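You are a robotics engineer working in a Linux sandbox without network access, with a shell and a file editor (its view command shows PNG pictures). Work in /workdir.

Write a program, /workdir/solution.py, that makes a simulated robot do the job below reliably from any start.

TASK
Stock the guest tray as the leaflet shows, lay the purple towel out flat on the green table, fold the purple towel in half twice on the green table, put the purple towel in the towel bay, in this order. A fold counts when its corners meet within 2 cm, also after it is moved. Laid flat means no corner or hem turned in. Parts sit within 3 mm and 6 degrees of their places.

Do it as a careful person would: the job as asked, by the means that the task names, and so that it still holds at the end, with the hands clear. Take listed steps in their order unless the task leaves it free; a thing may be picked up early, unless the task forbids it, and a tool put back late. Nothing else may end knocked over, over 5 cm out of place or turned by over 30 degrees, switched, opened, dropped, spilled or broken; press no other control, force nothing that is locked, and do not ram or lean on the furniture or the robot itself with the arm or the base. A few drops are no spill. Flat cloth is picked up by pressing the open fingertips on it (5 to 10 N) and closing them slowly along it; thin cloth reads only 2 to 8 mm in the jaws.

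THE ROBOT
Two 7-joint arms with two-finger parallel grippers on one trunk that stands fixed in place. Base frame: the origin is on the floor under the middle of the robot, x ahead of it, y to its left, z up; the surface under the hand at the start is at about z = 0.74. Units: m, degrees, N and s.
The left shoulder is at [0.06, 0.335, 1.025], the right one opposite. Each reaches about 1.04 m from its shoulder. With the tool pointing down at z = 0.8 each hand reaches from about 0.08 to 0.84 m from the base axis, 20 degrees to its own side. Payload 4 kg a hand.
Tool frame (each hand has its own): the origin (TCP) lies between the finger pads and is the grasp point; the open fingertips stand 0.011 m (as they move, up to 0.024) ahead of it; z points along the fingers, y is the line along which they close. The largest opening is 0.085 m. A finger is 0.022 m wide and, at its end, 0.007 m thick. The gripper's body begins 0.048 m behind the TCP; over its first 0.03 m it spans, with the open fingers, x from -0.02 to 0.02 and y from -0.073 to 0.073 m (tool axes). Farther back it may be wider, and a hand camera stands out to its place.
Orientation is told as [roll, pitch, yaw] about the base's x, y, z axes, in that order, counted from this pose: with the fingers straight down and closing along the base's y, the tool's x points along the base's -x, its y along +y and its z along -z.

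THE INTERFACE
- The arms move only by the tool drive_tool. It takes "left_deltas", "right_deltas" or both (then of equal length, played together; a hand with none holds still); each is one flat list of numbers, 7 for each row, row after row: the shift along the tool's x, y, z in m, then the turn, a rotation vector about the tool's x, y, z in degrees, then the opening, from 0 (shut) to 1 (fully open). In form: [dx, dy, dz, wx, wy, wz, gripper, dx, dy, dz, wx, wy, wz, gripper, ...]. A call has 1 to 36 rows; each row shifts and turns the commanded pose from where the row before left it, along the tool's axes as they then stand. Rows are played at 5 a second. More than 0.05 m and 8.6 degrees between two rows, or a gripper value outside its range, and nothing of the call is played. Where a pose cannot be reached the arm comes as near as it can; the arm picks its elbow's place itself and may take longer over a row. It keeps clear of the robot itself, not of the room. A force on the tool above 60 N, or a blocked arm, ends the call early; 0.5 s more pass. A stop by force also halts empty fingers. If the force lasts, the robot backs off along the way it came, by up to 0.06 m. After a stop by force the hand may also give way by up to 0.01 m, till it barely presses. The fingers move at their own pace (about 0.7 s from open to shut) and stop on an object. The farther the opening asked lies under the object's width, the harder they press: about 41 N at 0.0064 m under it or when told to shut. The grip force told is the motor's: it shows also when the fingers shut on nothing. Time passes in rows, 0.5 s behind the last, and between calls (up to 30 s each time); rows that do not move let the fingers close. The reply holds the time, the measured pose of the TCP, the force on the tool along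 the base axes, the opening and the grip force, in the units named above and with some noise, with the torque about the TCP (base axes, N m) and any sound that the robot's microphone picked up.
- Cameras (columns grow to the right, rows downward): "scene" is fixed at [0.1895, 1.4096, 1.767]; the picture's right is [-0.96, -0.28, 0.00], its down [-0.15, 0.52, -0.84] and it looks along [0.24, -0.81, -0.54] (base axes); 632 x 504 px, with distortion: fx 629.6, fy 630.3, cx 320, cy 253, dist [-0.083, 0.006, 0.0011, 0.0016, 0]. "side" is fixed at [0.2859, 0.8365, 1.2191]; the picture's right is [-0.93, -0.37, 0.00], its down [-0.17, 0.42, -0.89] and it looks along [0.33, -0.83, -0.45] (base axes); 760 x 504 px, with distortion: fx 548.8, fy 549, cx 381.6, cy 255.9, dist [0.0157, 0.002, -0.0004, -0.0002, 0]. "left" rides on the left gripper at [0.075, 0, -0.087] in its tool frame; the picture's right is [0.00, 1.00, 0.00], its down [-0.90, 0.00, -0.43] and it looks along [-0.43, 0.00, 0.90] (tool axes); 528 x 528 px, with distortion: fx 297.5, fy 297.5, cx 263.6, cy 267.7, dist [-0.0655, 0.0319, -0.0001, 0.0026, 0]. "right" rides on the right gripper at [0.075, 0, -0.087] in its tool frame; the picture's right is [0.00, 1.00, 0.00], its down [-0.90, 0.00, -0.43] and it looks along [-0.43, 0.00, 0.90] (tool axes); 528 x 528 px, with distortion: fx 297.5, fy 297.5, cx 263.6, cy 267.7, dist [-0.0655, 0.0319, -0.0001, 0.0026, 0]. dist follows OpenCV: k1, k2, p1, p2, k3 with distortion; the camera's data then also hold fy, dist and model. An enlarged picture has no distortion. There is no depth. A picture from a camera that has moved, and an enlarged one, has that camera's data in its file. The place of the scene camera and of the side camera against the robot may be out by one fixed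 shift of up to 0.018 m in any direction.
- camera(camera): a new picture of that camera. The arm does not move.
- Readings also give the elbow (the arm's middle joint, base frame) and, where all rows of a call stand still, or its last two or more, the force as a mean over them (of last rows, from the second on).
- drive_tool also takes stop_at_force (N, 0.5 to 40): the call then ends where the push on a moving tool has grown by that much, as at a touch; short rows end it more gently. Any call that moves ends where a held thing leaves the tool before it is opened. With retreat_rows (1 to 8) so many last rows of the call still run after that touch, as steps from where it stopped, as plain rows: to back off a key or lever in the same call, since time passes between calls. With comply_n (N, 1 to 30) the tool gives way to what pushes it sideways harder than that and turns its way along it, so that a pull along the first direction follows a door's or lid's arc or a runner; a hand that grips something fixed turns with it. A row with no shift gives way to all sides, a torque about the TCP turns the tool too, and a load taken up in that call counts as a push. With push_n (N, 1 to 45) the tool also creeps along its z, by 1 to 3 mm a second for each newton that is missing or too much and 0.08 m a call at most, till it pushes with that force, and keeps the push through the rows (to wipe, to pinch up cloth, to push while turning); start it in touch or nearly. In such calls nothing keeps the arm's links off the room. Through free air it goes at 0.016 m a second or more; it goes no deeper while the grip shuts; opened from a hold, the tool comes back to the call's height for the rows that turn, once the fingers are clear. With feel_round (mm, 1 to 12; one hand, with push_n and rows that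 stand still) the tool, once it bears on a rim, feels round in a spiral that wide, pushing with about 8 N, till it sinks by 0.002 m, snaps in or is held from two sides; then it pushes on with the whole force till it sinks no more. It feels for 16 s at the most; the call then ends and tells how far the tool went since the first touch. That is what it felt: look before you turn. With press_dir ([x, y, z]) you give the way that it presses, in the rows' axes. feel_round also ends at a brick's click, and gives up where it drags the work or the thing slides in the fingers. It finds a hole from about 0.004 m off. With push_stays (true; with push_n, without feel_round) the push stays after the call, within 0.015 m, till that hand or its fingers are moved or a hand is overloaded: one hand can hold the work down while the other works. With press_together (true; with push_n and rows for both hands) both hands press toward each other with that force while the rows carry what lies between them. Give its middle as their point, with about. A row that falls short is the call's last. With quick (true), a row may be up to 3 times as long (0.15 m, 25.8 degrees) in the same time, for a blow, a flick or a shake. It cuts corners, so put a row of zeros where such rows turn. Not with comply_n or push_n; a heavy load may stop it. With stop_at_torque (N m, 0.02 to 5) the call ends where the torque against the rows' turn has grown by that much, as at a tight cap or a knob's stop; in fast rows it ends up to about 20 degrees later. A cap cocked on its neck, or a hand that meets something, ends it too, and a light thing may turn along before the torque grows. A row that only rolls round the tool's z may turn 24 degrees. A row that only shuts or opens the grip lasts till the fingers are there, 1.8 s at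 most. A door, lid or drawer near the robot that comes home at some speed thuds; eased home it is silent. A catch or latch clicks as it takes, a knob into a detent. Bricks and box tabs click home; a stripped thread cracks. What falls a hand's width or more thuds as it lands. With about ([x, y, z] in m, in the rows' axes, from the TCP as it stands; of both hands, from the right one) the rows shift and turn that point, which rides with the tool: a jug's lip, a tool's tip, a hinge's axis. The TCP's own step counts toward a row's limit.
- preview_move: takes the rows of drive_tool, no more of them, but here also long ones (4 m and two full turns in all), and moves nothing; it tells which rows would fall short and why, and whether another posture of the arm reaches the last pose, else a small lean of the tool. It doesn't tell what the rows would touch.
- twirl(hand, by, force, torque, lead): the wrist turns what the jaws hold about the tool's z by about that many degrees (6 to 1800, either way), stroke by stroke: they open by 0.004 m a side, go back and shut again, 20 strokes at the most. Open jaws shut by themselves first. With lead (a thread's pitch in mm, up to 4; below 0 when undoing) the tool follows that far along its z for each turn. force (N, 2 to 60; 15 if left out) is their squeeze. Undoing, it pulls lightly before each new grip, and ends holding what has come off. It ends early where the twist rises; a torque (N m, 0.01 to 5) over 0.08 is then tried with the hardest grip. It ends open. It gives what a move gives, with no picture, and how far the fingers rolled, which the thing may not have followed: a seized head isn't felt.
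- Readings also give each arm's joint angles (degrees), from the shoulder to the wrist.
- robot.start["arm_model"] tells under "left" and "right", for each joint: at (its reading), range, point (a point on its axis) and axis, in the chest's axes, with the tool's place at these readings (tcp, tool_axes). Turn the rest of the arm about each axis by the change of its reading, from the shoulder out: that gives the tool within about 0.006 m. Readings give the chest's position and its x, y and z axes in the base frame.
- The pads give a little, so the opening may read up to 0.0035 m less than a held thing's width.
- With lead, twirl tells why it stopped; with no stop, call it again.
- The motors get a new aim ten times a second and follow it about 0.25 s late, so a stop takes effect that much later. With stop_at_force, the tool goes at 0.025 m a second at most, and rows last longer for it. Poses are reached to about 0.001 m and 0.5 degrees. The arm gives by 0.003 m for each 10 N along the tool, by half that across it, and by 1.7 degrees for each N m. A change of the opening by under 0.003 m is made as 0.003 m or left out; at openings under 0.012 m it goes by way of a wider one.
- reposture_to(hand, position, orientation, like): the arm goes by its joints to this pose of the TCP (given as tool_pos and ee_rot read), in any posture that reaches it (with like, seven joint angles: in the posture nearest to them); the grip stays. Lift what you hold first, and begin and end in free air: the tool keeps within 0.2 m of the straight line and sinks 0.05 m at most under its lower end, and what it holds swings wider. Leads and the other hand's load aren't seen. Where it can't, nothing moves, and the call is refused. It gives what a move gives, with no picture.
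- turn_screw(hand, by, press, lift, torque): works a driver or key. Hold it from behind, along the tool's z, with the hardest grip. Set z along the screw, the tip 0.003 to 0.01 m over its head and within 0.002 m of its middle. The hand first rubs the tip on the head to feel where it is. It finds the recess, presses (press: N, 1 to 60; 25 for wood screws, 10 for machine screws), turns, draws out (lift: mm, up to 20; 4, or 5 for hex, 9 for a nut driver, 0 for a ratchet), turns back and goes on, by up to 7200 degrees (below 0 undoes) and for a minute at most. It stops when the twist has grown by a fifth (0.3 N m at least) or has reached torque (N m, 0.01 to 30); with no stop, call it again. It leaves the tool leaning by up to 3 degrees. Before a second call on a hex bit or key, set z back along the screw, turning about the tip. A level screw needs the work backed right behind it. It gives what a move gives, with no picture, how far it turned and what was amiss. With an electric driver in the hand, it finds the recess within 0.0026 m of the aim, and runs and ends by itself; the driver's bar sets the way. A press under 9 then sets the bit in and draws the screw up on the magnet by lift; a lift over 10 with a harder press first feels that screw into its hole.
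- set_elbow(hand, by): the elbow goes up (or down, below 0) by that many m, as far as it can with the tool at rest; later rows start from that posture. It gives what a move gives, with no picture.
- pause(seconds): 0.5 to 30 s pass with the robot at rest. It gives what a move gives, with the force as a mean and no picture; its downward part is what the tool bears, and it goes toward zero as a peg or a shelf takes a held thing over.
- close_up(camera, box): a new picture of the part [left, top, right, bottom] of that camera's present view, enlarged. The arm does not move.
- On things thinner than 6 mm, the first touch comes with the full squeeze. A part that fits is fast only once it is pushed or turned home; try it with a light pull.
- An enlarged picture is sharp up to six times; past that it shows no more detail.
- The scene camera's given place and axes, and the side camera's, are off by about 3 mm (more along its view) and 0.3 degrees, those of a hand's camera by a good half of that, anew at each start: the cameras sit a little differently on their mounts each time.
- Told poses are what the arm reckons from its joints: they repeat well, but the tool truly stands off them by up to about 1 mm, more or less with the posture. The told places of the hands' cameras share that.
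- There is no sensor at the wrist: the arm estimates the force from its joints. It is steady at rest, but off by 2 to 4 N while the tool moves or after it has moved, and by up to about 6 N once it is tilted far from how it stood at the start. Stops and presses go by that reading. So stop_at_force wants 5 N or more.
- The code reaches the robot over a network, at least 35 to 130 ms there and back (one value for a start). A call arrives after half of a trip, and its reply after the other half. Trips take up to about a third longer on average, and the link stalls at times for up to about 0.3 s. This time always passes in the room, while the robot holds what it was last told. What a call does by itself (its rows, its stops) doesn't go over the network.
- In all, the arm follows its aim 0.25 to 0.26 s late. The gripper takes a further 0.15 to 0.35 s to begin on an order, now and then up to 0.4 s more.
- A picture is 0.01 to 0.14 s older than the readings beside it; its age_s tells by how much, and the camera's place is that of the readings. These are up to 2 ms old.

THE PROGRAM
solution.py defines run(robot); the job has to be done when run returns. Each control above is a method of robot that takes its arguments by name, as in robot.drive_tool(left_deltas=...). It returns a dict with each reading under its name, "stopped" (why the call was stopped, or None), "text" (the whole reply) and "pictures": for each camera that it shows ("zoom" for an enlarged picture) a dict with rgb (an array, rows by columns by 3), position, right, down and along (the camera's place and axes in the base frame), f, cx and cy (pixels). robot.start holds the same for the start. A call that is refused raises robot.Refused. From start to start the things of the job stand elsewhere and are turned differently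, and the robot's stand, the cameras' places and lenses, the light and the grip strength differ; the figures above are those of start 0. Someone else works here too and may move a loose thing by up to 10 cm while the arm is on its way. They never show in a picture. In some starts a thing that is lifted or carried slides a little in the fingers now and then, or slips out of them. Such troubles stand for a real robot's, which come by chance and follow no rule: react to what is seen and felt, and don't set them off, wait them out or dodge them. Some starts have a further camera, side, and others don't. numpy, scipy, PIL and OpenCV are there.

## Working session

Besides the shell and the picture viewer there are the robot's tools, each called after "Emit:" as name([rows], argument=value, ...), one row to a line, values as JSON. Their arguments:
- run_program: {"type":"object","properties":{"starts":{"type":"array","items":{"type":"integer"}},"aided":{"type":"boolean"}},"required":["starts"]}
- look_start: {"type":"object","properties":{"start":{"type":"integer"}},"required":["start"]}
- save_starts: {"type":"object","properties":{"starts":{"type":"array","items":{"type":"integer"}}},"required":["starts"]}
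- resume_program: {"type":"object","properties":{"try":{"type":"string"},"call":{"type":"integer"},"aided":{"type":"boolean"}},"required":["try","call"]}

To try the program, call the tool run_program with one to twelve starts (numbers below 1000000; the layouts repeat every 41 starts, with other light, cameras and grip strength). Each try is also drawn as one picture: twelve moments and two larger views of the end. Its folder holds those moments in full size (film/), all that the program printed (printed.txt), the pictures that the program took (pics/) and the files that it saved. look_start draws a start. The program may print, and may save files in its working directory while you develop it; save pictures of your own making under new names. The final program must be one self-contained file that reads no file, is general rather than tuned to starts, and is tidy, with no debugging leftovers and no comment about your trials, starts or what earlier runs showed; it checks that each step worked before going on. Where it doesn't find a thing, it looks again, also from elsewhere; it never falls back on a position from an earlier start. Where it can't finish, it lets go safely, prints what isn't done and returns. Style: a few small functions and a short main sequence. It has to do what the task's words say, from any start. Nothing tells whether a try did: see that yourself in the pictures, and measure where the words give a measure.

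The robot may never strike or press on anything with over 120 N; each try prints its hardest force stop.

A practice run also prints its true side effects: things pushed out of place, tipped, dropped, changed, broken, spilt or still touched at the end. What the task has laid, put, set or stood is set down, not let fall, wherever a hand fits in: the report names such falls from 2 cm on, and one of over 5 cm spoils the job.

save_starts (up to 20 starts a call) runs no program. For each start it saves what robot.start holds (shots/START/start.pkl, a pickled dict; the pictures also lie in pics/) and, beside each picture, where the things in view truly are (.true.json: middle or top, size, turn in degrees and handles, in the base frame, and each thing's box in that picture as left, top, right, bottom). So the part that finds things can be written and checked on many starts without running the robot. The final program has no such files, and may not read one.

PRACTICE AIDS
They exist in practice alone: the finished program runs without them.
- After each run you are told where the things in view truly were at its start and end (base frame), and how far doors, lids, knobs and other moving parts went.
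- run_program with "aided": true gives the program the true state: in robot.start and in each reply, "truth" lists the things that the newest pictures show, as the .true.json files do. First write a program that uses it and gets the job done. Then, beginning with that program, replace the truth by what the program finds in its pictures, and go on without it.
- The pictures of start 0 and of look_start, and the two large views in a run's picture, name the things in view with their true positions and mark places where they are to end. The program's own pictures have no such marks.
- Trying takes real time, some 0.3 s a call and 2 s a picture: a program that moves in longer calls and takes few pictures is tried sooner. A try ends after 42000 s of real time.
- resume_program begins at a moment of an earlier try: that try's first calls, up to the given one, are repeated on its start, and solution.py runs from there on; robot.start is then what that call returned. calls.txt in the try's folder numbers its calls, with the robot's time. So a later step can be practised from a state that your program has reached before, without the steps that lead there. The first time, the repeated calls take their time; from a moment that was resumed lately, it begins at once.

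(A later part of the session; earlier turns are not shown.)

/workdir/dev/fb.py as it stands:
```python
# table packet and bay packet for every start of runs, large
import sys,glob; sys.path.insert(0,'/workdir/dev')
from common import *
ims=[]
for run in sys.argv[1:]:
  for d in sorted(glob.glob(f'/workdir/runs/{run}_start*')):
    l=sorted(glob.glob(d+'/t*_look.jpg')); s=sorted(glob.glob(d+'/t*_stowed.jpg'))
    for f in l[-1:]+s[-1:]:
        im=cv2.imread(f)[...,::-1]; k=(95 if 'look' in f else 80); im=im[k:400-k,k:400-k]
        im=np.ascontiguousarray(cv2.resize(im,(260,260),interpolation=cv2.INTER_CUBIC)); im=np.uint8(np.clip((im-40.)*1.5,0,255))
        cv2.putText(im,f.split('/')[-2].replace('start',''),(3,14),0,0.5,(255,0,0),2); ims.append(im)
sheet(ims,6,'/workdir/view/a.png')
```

Emit:
run_program(starts=[1,6,9,16,17,18,19], aided=true)

```text
start 1: the program ran to its end; ended at 155 s after 74 calls; force stops 0; side effects: none; picture: runs/055_start1/film.png
truly, at the start (base frame, m): guest tray middle [0.641, -0.495, 0.753], turned 103.0 degrees; green rinsing cup middle [0.298, 0.28, 0.781], turned -123.0 degrees; green cup lid middle [0.416, 0.291, 0.761], turned -88.0 degrees; shampoo bottle middle [0.59, 0.182, 0.79], turned -88.0 degrees; body wash bottle middle [0.52, 0.179, 0.79], turned -88.0 degrees; white soap dish middle [0.368, 0.175, 0.756], turned 95.0 degrees; yellow soap bar middle [0.44, 0.192, 0.759], turned -88.0 degrees; toothbrush box middle [0.591, 0.317, 0.827], turned -88.0 degrees; toothbrush box middle [0.593, 0.257, 0.827], turned -88.0 degrees; purple towel middle [0.511, -0.099, 0.754], its own corners [[0.647, 0.015, 0.743], [0.403, 0.078, 0.744], [0.388, -0.213, 0.743], [0.583, -0.277, 0.758]], 63%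 lying open; green table top [0.67, -0.1, 0.74], turned -90.0 degrees; towel bay top [0.709, -0.48, 0.745], turned 103.0 degrees; grey parts board middle [0.473, 0.238, 0.753], turned -88.0 degrees
truly, at the end (base frame, m): guest tray middle [0.641, -0.495, 0.753], turned 103.0 degrees; green rinsing cup middle [0.298, 0.28, 0.781], turned -123.0 degrees; green cup lid middle [0.416, 0.291, 0.761], turned -88.0 degrees; shampoo bottle middle [0.59, 0.182, 0.79], turned -88.0 degrees; body wash bottle middle [0.52, 0.179, 0.79], turned -88.0 degrees; white soap dish middle [0.368, 0.175, 0.756], turned 95.0 degrees; yellow soap bar middle [0.44, 0.192, 0.759], turned -88.0 degrees; toothbrush box middle [0.591, 0.317, 0.827], turned -88.0 degrees; toothbrush box middle [0.593, 0.257, 0.827], turned -88.0 degrees; purple towel middle [0.709, -0.488, 0.758], its own corners [[0.638, -0.575, 0.757], [0.631, -0.568, 0.764], [0.635, -0.564, 0.748], [0.641, -0.565, 0.753]], 27% lying open; green table top [0.67, -0.1, 0.74], turned -90.0 degrees; towel bay top [0.709, -0.48, 0.745], turned 103.0 degrees; grey parts board middle [0.473, 0.238, 0.753], turned -88.0 degrees

start 6: the program ran to its end; ended at 154 s after 74 calls; force stops 0; side effects: none; picture: runs/055_start6/film.png
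truly, at the start (base frame, m): guest tray middle [0.564, -0.446, 0.753], turned -89.0 degrees; green rinsing cup middle [0.519, 0.276, 0.784], turned -92.0 degrees; green cup lid middle [0.429, 0.279, 0.761], turned -92.0 degrees; shampoo bottle middle [0.595, 0.158, 0.79], turned -92.0 degrees; body wash bottle middle [0.525, 0.161, 0.79], turned -92.0 degrees; white soap dish middle [0.325, 0.218, 0.755], turned 37.0 degrees; yellow soap bar middle [0.445, 0.179, 0.759], turned -92.0 degrees; toothbrush box middle [0.605, 0.293, 0.827], turned -92.0 degrees; toothbrush box middle [0.603, 0.233, 0.827], turned -92.0 degrees; purple towel middle [0.503, -0.072, 0.754], its own corners [[0.658, 0.013, 0.743], [0.428, 0.121, 0.746], [0.36, -0.159, 0.743], [0.538, -0.26, 0.758]], 63% lying open; green table top [0.67, -0.1, 0.74], turned -90.0 degrees; towel bay top [0.494, -0.447, 0.745], turned -89.0 degrees; grey parts board middle [0.482, 0.222, 0.753], turned -92.0 degrees; leaflet middle [0.818, -0.088, 0.873], turned -87.0 degrees
truly, at the end (base frame, m): guest tray middle [0.564, -0.446, 0.753], turned -89.0 degrees; green rinsing cup middle [0.519, 0.276, 0.784], turned -92.0 degrees; green cup lid middle [0.429, 0.279, 0.761], turned -92.0 degrees; shampoo bottle middle [0.595, 0.158, 0.79], turned -92.0 degrees; body wash bottle middle [0.525, 0.161, 0.79], turned -92.0 degrees; white soap dish middle [0.325, 0.218, 0.755], turned 37.0 degrees; yellow soap bar middle [0.445, 0.179, 0.759], turned -92.0 degrees; toothbrush box middle [0.605, 0.293, 0.827], turned -92.0 degrees; toothbrush box middle [0.603, 0.233, 0.827], turned -92.0 degrees; purple towel middle [0.488, -0.452, 0.758], its own corners [[0.399, -0.518, 0.757], [0.406, -0.515, 0.771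], [0.402, -0.513, 0.748], [0.403, -0.522, 0.753]], 27% lying open; green table top [0.67, -0.1, 0.74], turned -90.0 degrees; towel bay top [0.494, -0.447, 0.745], turned -89.0 degrees; grey parts board middle [0.482, 0.222, 0.753], turned -92.0 degrees
truly, parts that move: brown carton front bottom flap turns from 90 (shut) to 0 (open) degrees: 0 at the start, 0 to 0 on the way, 0 at the end; brown carton back bottom flap turns from 90 (shut) to 0 (open) degrees: 0 at the start, 0 to 0 on the way, 0 at the end; brown carton left bottom flap turns from 90 (shut) to 0 (open) degrees: 0 at the start, 0 to 0 on the way, 0 at the end

start 9: the program ran to its end; ended at 173 s after 74 calls; force stops 0; side effects: none; picture: runs/055_start9/film.png
truly, at the start (base frame, m): guest tray middle [0.661, -0.553, 0.753], turned -48.0 degrees; green rinsing cup middle [0.602, 0.295, 0.784], turned -87.0 degrees; green cup lid middle [0.425, 0.294, 0.761], turned 144.0 degrees; shampoo bottle middle [0.688, 0.185, 0.79], turned -87.0 degrees; body wash bottle middle [0.619, 0.181, 0.79], turned -87.0 degrees; white soap dish middle [0.412, 0.185, 0.755], turned 143.0 degrees; yellow soap bar middle [0.538, 0.191, 0.759], turned -87.0 degrees; toothbrush box middle [0.685, 0.32, 0.827], turned -87.0 degrees; toothbrush box middle [0.689, 0.26, 0.827], turned -87.0 degrees; purple towel middle [0.599, -0.118, 0.754], its own corners [[0.756, -0.037, 0.743], [0.533, 0.079, 0.744], [0.454, -0.202, 0.743], [0.629, -0.307, 0.758]], 63% lying open; green table top [0.77, -0.1, 0.74], turned -90.0 degrees; towel bay top [0.609, -0.6, 0.745], turned -48.0 degrees; grey parts board middle [0.57, 0.238, 0.753], turned -87.0 degrees
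truly, at the end (base frame, m): guest tray middle [0.661, -0.553, 0.753], turned -48.0 degrees; green rinsing cup middle [0.602, 0.295, 0.784], turned -87.0 degrees; green cup lid middle [0.425, 0.294, 0.761], turned 144.0 degrees; shampoo bottle middle [0.688, 0.185, 0.79], turned -87.0 degrees; body wash bottle middle [0.619, 0.181, 0.79], turned -87.0 degrees; white soap dish middle [0.412, 0.185, 0.755], turned 143.0 degrees; yellow soap bar middle [0.538, 0.191, 0.759], turned -87.0 degrees; toothbrush box middle [0.685, 0.32, 0.827], turned -87.0 degrees; toothbrush box middle [0.689, 0.26, 0.827], turned -87.0 degrees; purple towel middle [0.601, -0.598, 0.758], its own corners [[0.491, -0.587, 0.757], [0.496, -0.588, 0.764], [0.495, -0.595, 0.748], [0.494, -0.597, 0.754]], 27% lying open; green table top [0.77, -0.1, 0.74], turned -90.0 degrees; towel bay top [0.609, -0.6, 0.745], turned -48.0 degrees; grey parts board middle [0.57, 0.238, 0.753], turned -87.0 degrees
truly, parts that move: brown carton back bottom flap turns from 90 (shut) to 0 (open) degrees: 0 at the start, 0 to 0 on the way, 0 at the end; brown carton right bottom flap turns from 90 (shut) to 0 (open) degrees: -0 at the start, -0 to -0 on the way, -0 at the end; brown carton front bottom flap turns from 90 (shut) to 0 (open) degrees: 0 at the start, 0 to 0 on the way, 0 at the end; brown carton left bottom flap turns from 90 (shut) to 0 (open) degrees: 0 at the start, 0 to 0 on the way, 0 at the end

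start 16: the program ran to its end; ended at 132 s after 68 calls; force stops 0; side effects: none; picture: runs/055_start16/film.png
truly, at the start (base frame, m): guest tray middle [0.561, -0.307, 0.753], turned 77.0 degrees; green rinsing cup middle [0.555, 0.455, 0.784], turned -90.0 degrees; green cup lid middle [0.396, 0.496, 0.761], turned 105.0 degrees; shampoo bottle middle [0.635, 0.34, 0.79], turned -90.0 degrees; body wash bottle middle [0.565, 0.34, 0.79], turned -90.0 degrees; white soap dish middle [0.391, 0.381, 0.756], turned -46.0 degrees; yellow soap bar middle [0.485, 0.355, 0.759], turned -90.0 degrees; toothbrush box middle [0.64, 0.475, 0.827], turned -90.0 degrees; toothbrush box middle [0.64, 0.415, 0.827], turned -90.0 degrees; purple towel middle [0.622, 0.085, 0.754], its own corners [[0.759, 0.196, 0.743], [0.518, 0.264, 0.744], [0.497, -0.027, 0.743], [0.689, -0.095, 0.758]], 63% lying open; green table top [0.72, 0.05, 0.74], turned -90.0 degrees; towel bay top [0.629, -0.323, 0.745], turned 77.0 degrees; grey parts board middle [0.52, 0.4, 0.753], turned -90.0 degrees
truly, at the end (base frame, m): guest tray middle [0.561, -0.307, 0.753], turned 77.0 degrees; green rinsing cup middle [0.555, 0.455, 0.784], turned -90.0 degrees; green cup lid middle [0.396, 0.496, 0.761], turned 105.0 degrees; shampoo bottle middle [0.635, 0.34, 0.79], turned -90.0 degrees; body wash bottle middle [0.565, 0.34, 0.79], turned -90.0 degrees; white soap dish middle [0.391, 0.381, 0.756], turned -46.0 degrees; yellow soap bar middle [0.485, 0.355, 0.759], turned -90.0 degrees; toothbrush box middle [0.64, 0.475, 0.827], turned -90.0 degrees; toothbrush box middle [0.64, 0.415, 0.827], turned -90.0 degrees; purple towel middle [0.625, -0.325, 0.759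], its own corners [[0.524, -0.377, 0.757], [0.531, -0.373, 0.766], [0.533, -0.371, 0.748], [0.529, -0.379, 0.752]], 26% lying open; green table top [0.72, 0.05, 0.74], turned -90.0 degrees; towel bay top [0.629, -0.323, 0.745], turned 77.0 degrees; grey parts board middle [0.52, 0.4, 0.753], turned -90.0 degrees

start 17: the program ran to its end; ended at 165 s after 74 calls; force stops 0; side effects: none; picture: runs/055_start17/film.png
truly, at the start (base frame, m): guest tray middle [0.616, -0.495, 0.753], turned -85.0 degrees; green rinsing cup middle [0.605, 0.265, 0.784], turned -89.0 degrees; green cup lid middle [0.515, 0.263, 0.761], turned -89.0 degrees; shampoo bottle middle [0.688, 0.152, 0.79], turned -89.0 degrees; body wash bottle middle [0.618, 0.15, 0.79], turned -89.0 degrees; white soap dish middle [0.422, 0.217, 0.756], turned 45.0 degrees; yellow soap bar middle [0.456, 0.11, 0.759], turned -96.0 degrees; toothbrush box middle [0.69, 0.287, 0.827], turned -89.0 degrees; toothbrush box middle [0.691, 0.227, 0.827], turned -89.0 degrees; purple towel middle [0.588, -0.148, 0.754], its own corners [[0.7, -0.012, 0.743], [0.449, 0.006, 0.744], [0.488, -0.283, 0.743], [0.691, -0.31, 0.758]], 63% lying open; green table top [0.77, -0.15, 0.74], turned -90.0 degrees; towel bay top [0.546, -0.5, 0.745], turned -85.0 degrees; grey parts board middle [0.571, 0.209, 0.753], turned -89.0 degrees
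truly, at the end (base frame, m): guest tray middle [0.616, -0.495, 0.753], turned -85.0 degrees; green rinsing cup middle [0.605, 0.265, 0.784], turned -89.0 degrees; green cup lid middle [0.515, 0.263, 0.761], turned -89.0 degrees; shampoo bottle middle [0.688, 0.152, 0.79], turned -89.0 degrees; body wash bottle middle [0.618, 0.15, 0.79], turned -89.0 degrees; white soap dish middle [0.422, 0.217, 0.756], turned 45.0 degrees; yellow soap bar middle [0.456, 0.11, 0.759], turned -96.0 degrees; toothbrush box middle [0.69, 0.287, 0.827], turned -89.0 degrees; toothbrush box middle [0.691, 0.227, 0.827], turned -89.0 degrees; purple towel middle [0.545, -0.504, 0.759], its own corners [[0.467, -0.582, 0.756], [0.471, -0.578, 0.766], [0.473, -0.583, 0.748], [0.468, -0.572, 0.753]], 26% lying open; green table top [0.77, -0.15, 0.74], turned -90.0 degrees; towel bay top [0.546, -0.5, 0.745], turned -85.0 degrees; grey parts board middle [0.571, 0.209, 0.753], turned -89.0 degrees
truly, parts that move: brown carton back bottom flap turns from 90 (shut) to 0 (open) degrees: 0 at the start, 0 to 0 on the way, 0 at the end; brown carton front bottom flap turns from 90 (shut) to 0 (open) degrees: 0 at the start, 0 to 0 on the way, 0 at the end; brown carton left bottom flap turns from 90 (shut) to 0 (open) degrees: 0 at the start, 0 to 0 on the way, 0 at the end

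start 18: the program ran to its end; ended at 153 s after 74 calls; force stops 0; side effects: none; picture: runs/055_start18/film.png
truly, at the start (base frame, m): guest tray middle [0.662, -0.374, 0.753], turned -19.0 degrees; green rinsing cup middle [0.62, 0.43, 0.784], turned -95.0 degrees; green cup lid middle [0.53, 0.438, 0.761], turned -95.0 degrees; shampoo bottle middle [0.689, 0.308, 0.79], turned -95.0 degrees; body wash bottle middle [0.464, 0.324, 0.79], turned 55.0 degrees; white soap dish middle [0.449, 0.475, 0.756], turned 178.0 degrees; yellow soap bar middle [0.541, 0.336, 0.759], turned -95.0 degrees; toothbrush box middle [0.706, 0.442, 0.827], turned -95.0 degrees; toothbrush box middle [0.701, 0.382, 0.827], turned -95.0 degrees; purple towel middle [0.591, 0.07, 0.754], its own corners [[0.755, 0.137, 0.743], [0.543, 0.272, 0.744], [0.439, -0.001, 0.743], [0.605, -0.121, 0.758]], 63% lying open; green table top [0.77, 0.05, 0.74], turned -90.0 degrees; towel bay top [0.64, -0.44, 0.745], turned -19.0 degrees; grey parts board middle [0.58, 0.378, 0.753], turned -95.0 degrees
truly, at the end (base frame, m): guest tray middle [0.662, -0.374, 0.753], turned -19.0 degrees; green rinsing cup middle [0.62, 0.43, 0.784], turned -95.0 degrees; green cup lid middle [0.53, 0.438, 0.761], turned -95.0 degrees; shampoo bottle middle [0.689, 0.308, 0.79], turned -95.0 degrees; body wash bottle middle [0.464, 0.324, 0.79], turned 55.0 degrees; white soap dish middle [0.449, 0.475, 0.756], turned 178.0 degrees; yellow soap bar middle [0.541, 0.336, 0.759], turned -95.0 degrees; toothbrush box middle [0.706, 0.442, 0.827], turned -95.0 degrees; toothbrush box middle [0.701, 0.382, 0.827], turned -95.0 degrees; purple towel middle [0.634, -0.437, 0.758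], its own corners [[0.538, -0.488, 0.758], [0.541, -0.486, 0.765], [0.539, -0.48, 0.748], [0.537, -0.488, 0.752]], 27% lying open; green table top [0.77, 0.05, 0.74], turned -90.0 degrees; towel bay top [0.64, -0.44, 0.745], turned -19.0 degrees; grey parts board middle [0.58, 0.378, 0.753], turned -95.0 degrees
truly, parts that move: brown carton right bottom flap turns from 90 (shut) to 0 (open) degrees: -0 at the start, -0 to -0 on the way, -0 at the end; brown carton front bottom flap turns from 90 (shut) to 0 (open) degrees: 0 at the start, 0 to 0 on the way, 0 at the end; brown carton back bottom flap turns from 90 (shut) to 0 (open) degrees: 0 at the start, 0 to 0 on the way, 0 at the end; brown carton left bottom flap turns from 90 (shut) to 0 (open) degrees: 0 at the start, 0 to 0 on the way, 0 at the end

start 19: the program ran to its end; ended at 154 s after 74 calls; force stops 0; side effects: none; picture: runs/055_start19/film.png
truly, at the start (base frame, m): guest tray middle [0.534, -0.403, 0.753], turned -90.0 degrees; green rinsing cup middle [0.569, 0.312, 0.784], turned -100.0 degrees; green cup lid middle [0.48, 0.328, 0.761], turned -100.0 degrees; shampoo bottle middle [0.39, 0.343, 0.79], turned 48.0 degrees; body wash bottle middle [0.559, 0.197, 0.79], turned -100.0 degrees; white soap dish middle [0.357, 0.247, 0.754], turned -65.0 degrees; yellow soap bar middle [0.483, 0.226, 0.759], turned -100.0 degrees; toothbrush box middle [0.656, 0.318, 0.827], turned -100.0 degrees; toothbrush box middle [0.646, 0.259, 0.827], turned -100.0 degrees; purple towel middle [0.532, -0.053, 0.754], its own corners [[0.672, 0.054, 0.743], [0.433, 0.129, 0.744], [0.404, -0.162, 0.743], [0.595, -0.235, 0.758]], 63% lying open; green table top [0.72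, -0.05, 0.74], turned -90.0 degrees; towel bay top [0.464, -0.403, 0.745], turned -90.0 degrees; grey parts board middle [0.525, 0.264, 0.753], turned -100.0 degrees; leaflet middle [0.865, -0.122, 0.873], turned -84.0 degrees
truly, at the end (base frame, m): guest tray middle [0.534, -0.403, 0.753], turned -90.0 degrees; green rinsing cup middle [0.569, 0.312, 0.784], turned -100.0 degrees; green cup lid middle [0.48, 0.328, 0.761], turned -100.0 degrees; shampoo bottle middle [0.39, 0.343, 0.79], turned 48.0 degrees; body wash bottle middle [0.559, 0.197, 0.79], turned -100.0 degrees; white soap dish middle [0.357, 0.247, 0.754], turned -65.0 degrees; yellow soap bar middle [0.483, 0.226, 0.759], turned -100.0 degrees; toothbrush box middle [0.656, 0.318, 0.827], turned -100.0 degrees; toothbrush box middle [0.646, 0.259, 0.827], turned -100.0 degrees; purple towel middle [0.466, -0.413, 0.758], its own corners [[0.384, -0.487, 0.756], [0.383, -0.48, 0.766], [0.383, -0.475, 0.748], [0.386, -0.485, 0.751]], 27% lying open; green table top [0.72, -0.05, 0.74], turned -90.0 degrees; towel bay top [0.464, -0.403, 0.745], turned -90.0 degrees; grey parts board middle [0.525, 0.264, 0.753], turned -100.0 degrees
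truly, parts that move: brown carton back bottom flap turns from 90 (shut) to 0 (open) degrees: 0 at the start, 0 to 0 on the way, 0 at the end; brown carton front bottom flap turns from 90 (shut) to 0 (open) degrees: 0 at the start, 0 to 0 on the way, 0 at the end
```

```bash
cd /workdir/dev; python3 tx.py 055; python3 fb.py 055
```

```text
055_1   d2 T0 l1  AB,DC  -6, 14  -5, -5 | aim  -1, 10 | ABD   3,  8   3,  5  -3, -4 zB 20 [13 13] | bay  -1, 11   5,  3  -6,  2 zB 19 [10 11] {plan=[j]}
055_16  d1 T0 l1  AB,DC   6, 15   1,  3 | aim  -4, 15 | ABD   8, 12   0,  9   4,  4 zB 23 [ 9 13] | bay   7,  8   1,  2   2,  9 zB 21 [ 8 10] {plan=[h]}
055_17  d2 T0 r1  AB,DC  -3,  9   5, -5 | aim   4,  9 | ABD   7, 12   7,  5   6, -6 zB 20 [18 18] | bay   6, -1   2, -5   4,-11 zB 21 [12 12] {plan=[g]}
055_18  d2 T0 l1  AB,DC  -2, 14  -2,  1 | aim  -1, 11 | ABD   1,  7  -3,  7   2,  1 zB 21 [ 7  7] | bay  -2,  8  -4,  5  -1,  8 zB 20 [ 8  8] {plan=[g]}
055_19  d2 T0 l1  AB,DC   2, 15  -2, -1 | aim  -5, 11 | ABD   3,  9   1,  4   1, -1 zB 24 [10 10] | bay  -1, 12   0,  5  -3, 10 zB 21 [10 12] {plan=[e]}
055_6   d2 T0 l1  AB,DC   1, 11  -1,  1 | aim  -3,  7 | ABD   5, 10  -6,  3   2,  3 zB 27 [13 13] | bay   3,  5  -4,  2  -1,  9 zB 26 [ 9  9] {plan=[j]}
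055_9   d2 T0 r1  AB,DC  -1, 15  -2, -4 | aim  -3, 10 | ABD   4,  4   2,  3   1, -4 zB 21 [ 8  8] | bay   9, -2   4, -6  -1,  2 zB 19 [10 10] {plan=[h]}
```

View /workdir/view/a.png

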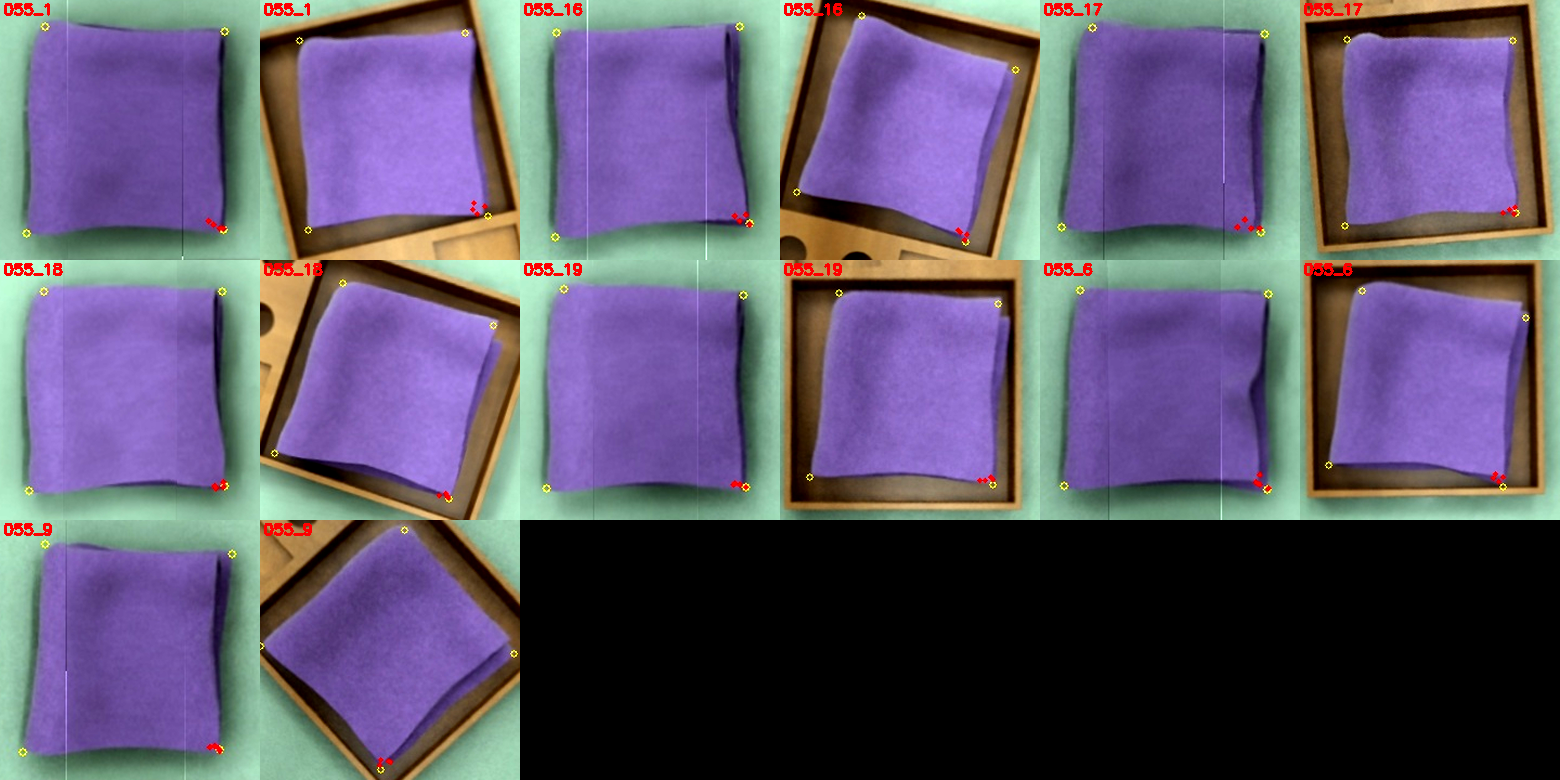

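```bash
cd /workdir; for d in runs/055_start*; do echo $d $(grep -h "in bay\|outward\|BAYKIND\|stow options" $d/log.txt | cut -d']' -f2-); done
```

```text
runs/055_start1 BAYKIND j stow options [-0.9978, -0.9995, -0.9932, -0.9947, -0.9998, -0.9934, -0.9875, -0.9952] [[0, 9], [0, 9], [0, 9], [0, -24], [0, -24]] bay [ 709.4 -479.9 745. ] yaw 102.7 tilt 0.0 outward [ 0.22 -0.98 0. ] in bay [-99, -93, -5] [85, 97, -5]
runs/055_start16 BAYKIND h stow options [0.0063, 0.0043, 0.0093, 0.0043, -0.0007, 0.0093, 0.0149, 0.0135] [[0, 9], [0, 9], [0, 9], [0, -24], [0, -24]] bay [ 628.8 -323.8 745. ] yaw 76.9 tilt 0.0 outward [-0.23 -0.97 0. ] in bay [-85, -88, -5] [83, 91, -5]
runs/055_start17 BAYKIND g stow options [-0.9942, -0.9976, -0.9978, -0.9996, 0.0101, 0.0032, 0.0003, 0.0085] [[0, 9], [0, 9], [0, 9], [0, -24], [0, -24], [0, -24]] bay [ 546.4 -499.5 745. ] yaw -85.3 tilt 0.0 outward [ 0.08 -1. 0. ] in bay [-78, -86, -5] [86, 88, -5]
runs/055_start18 BAYKIND g stow options [-0.0009, 0.0012, -0.0019, 0.0037, 0.0084, -0.0089, 0.0031, 0.0098] [[0, 9], [0, 9], [0, 9], [0, -24], [0, -24], [0, -24]] bay [ 640.2 -439.8 745. ] yaw -18.5 tilt 0.0 outward [-0.32 -0.95 0. ] in bay [-93, -80, -5] [85, 86, -5]
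runs/055_start19 BAYKIND e stow options [-0.9898, -0.9961, -0.9927, -0.9945, 0.0152, 0.0082, 0.0055, 0.0134] [[0, 9], [0, 9], [0, 9], [0, -25], [0, -25]] bay [ 463.1 -403.6 745. ] yaw -90.1 tilt 0.0 outward [-0. -1. 0.] in bay [-83, -82, -5] [97, 93, -5]
runs/055_start6 BAYKIND j stow options [-0.9888, -0.9918, -0.991, -0.9928, -0.9848, -0.9893, -0.9951, -0.9866] [[0, 9], [0, 9], [0, 9], [0, -24], [0, -24]] bay [ 492.1 -447.4 745. ] yaw -89.2 tilt 0.0 outward [ 0.01 -1. 0. ] in bay [-86, -97, -5] [97, 89, -5]
runs/055_start9 BAYKIND h stow options [-0.9995, -0.9965, -0.9991, -0.9934, 0.0131, 0.0067, 0.0081, 0.0137] [[0, 9], [0, 9], [0, 9], [0, -24], [0, -24]] bay [ 608.8 -599.6 745. ] yaw -47.5 tilt 0.0 outward [-0.74 -0.68 0. ] in bay [-94, -86, -5] [77, 77, -5]
```

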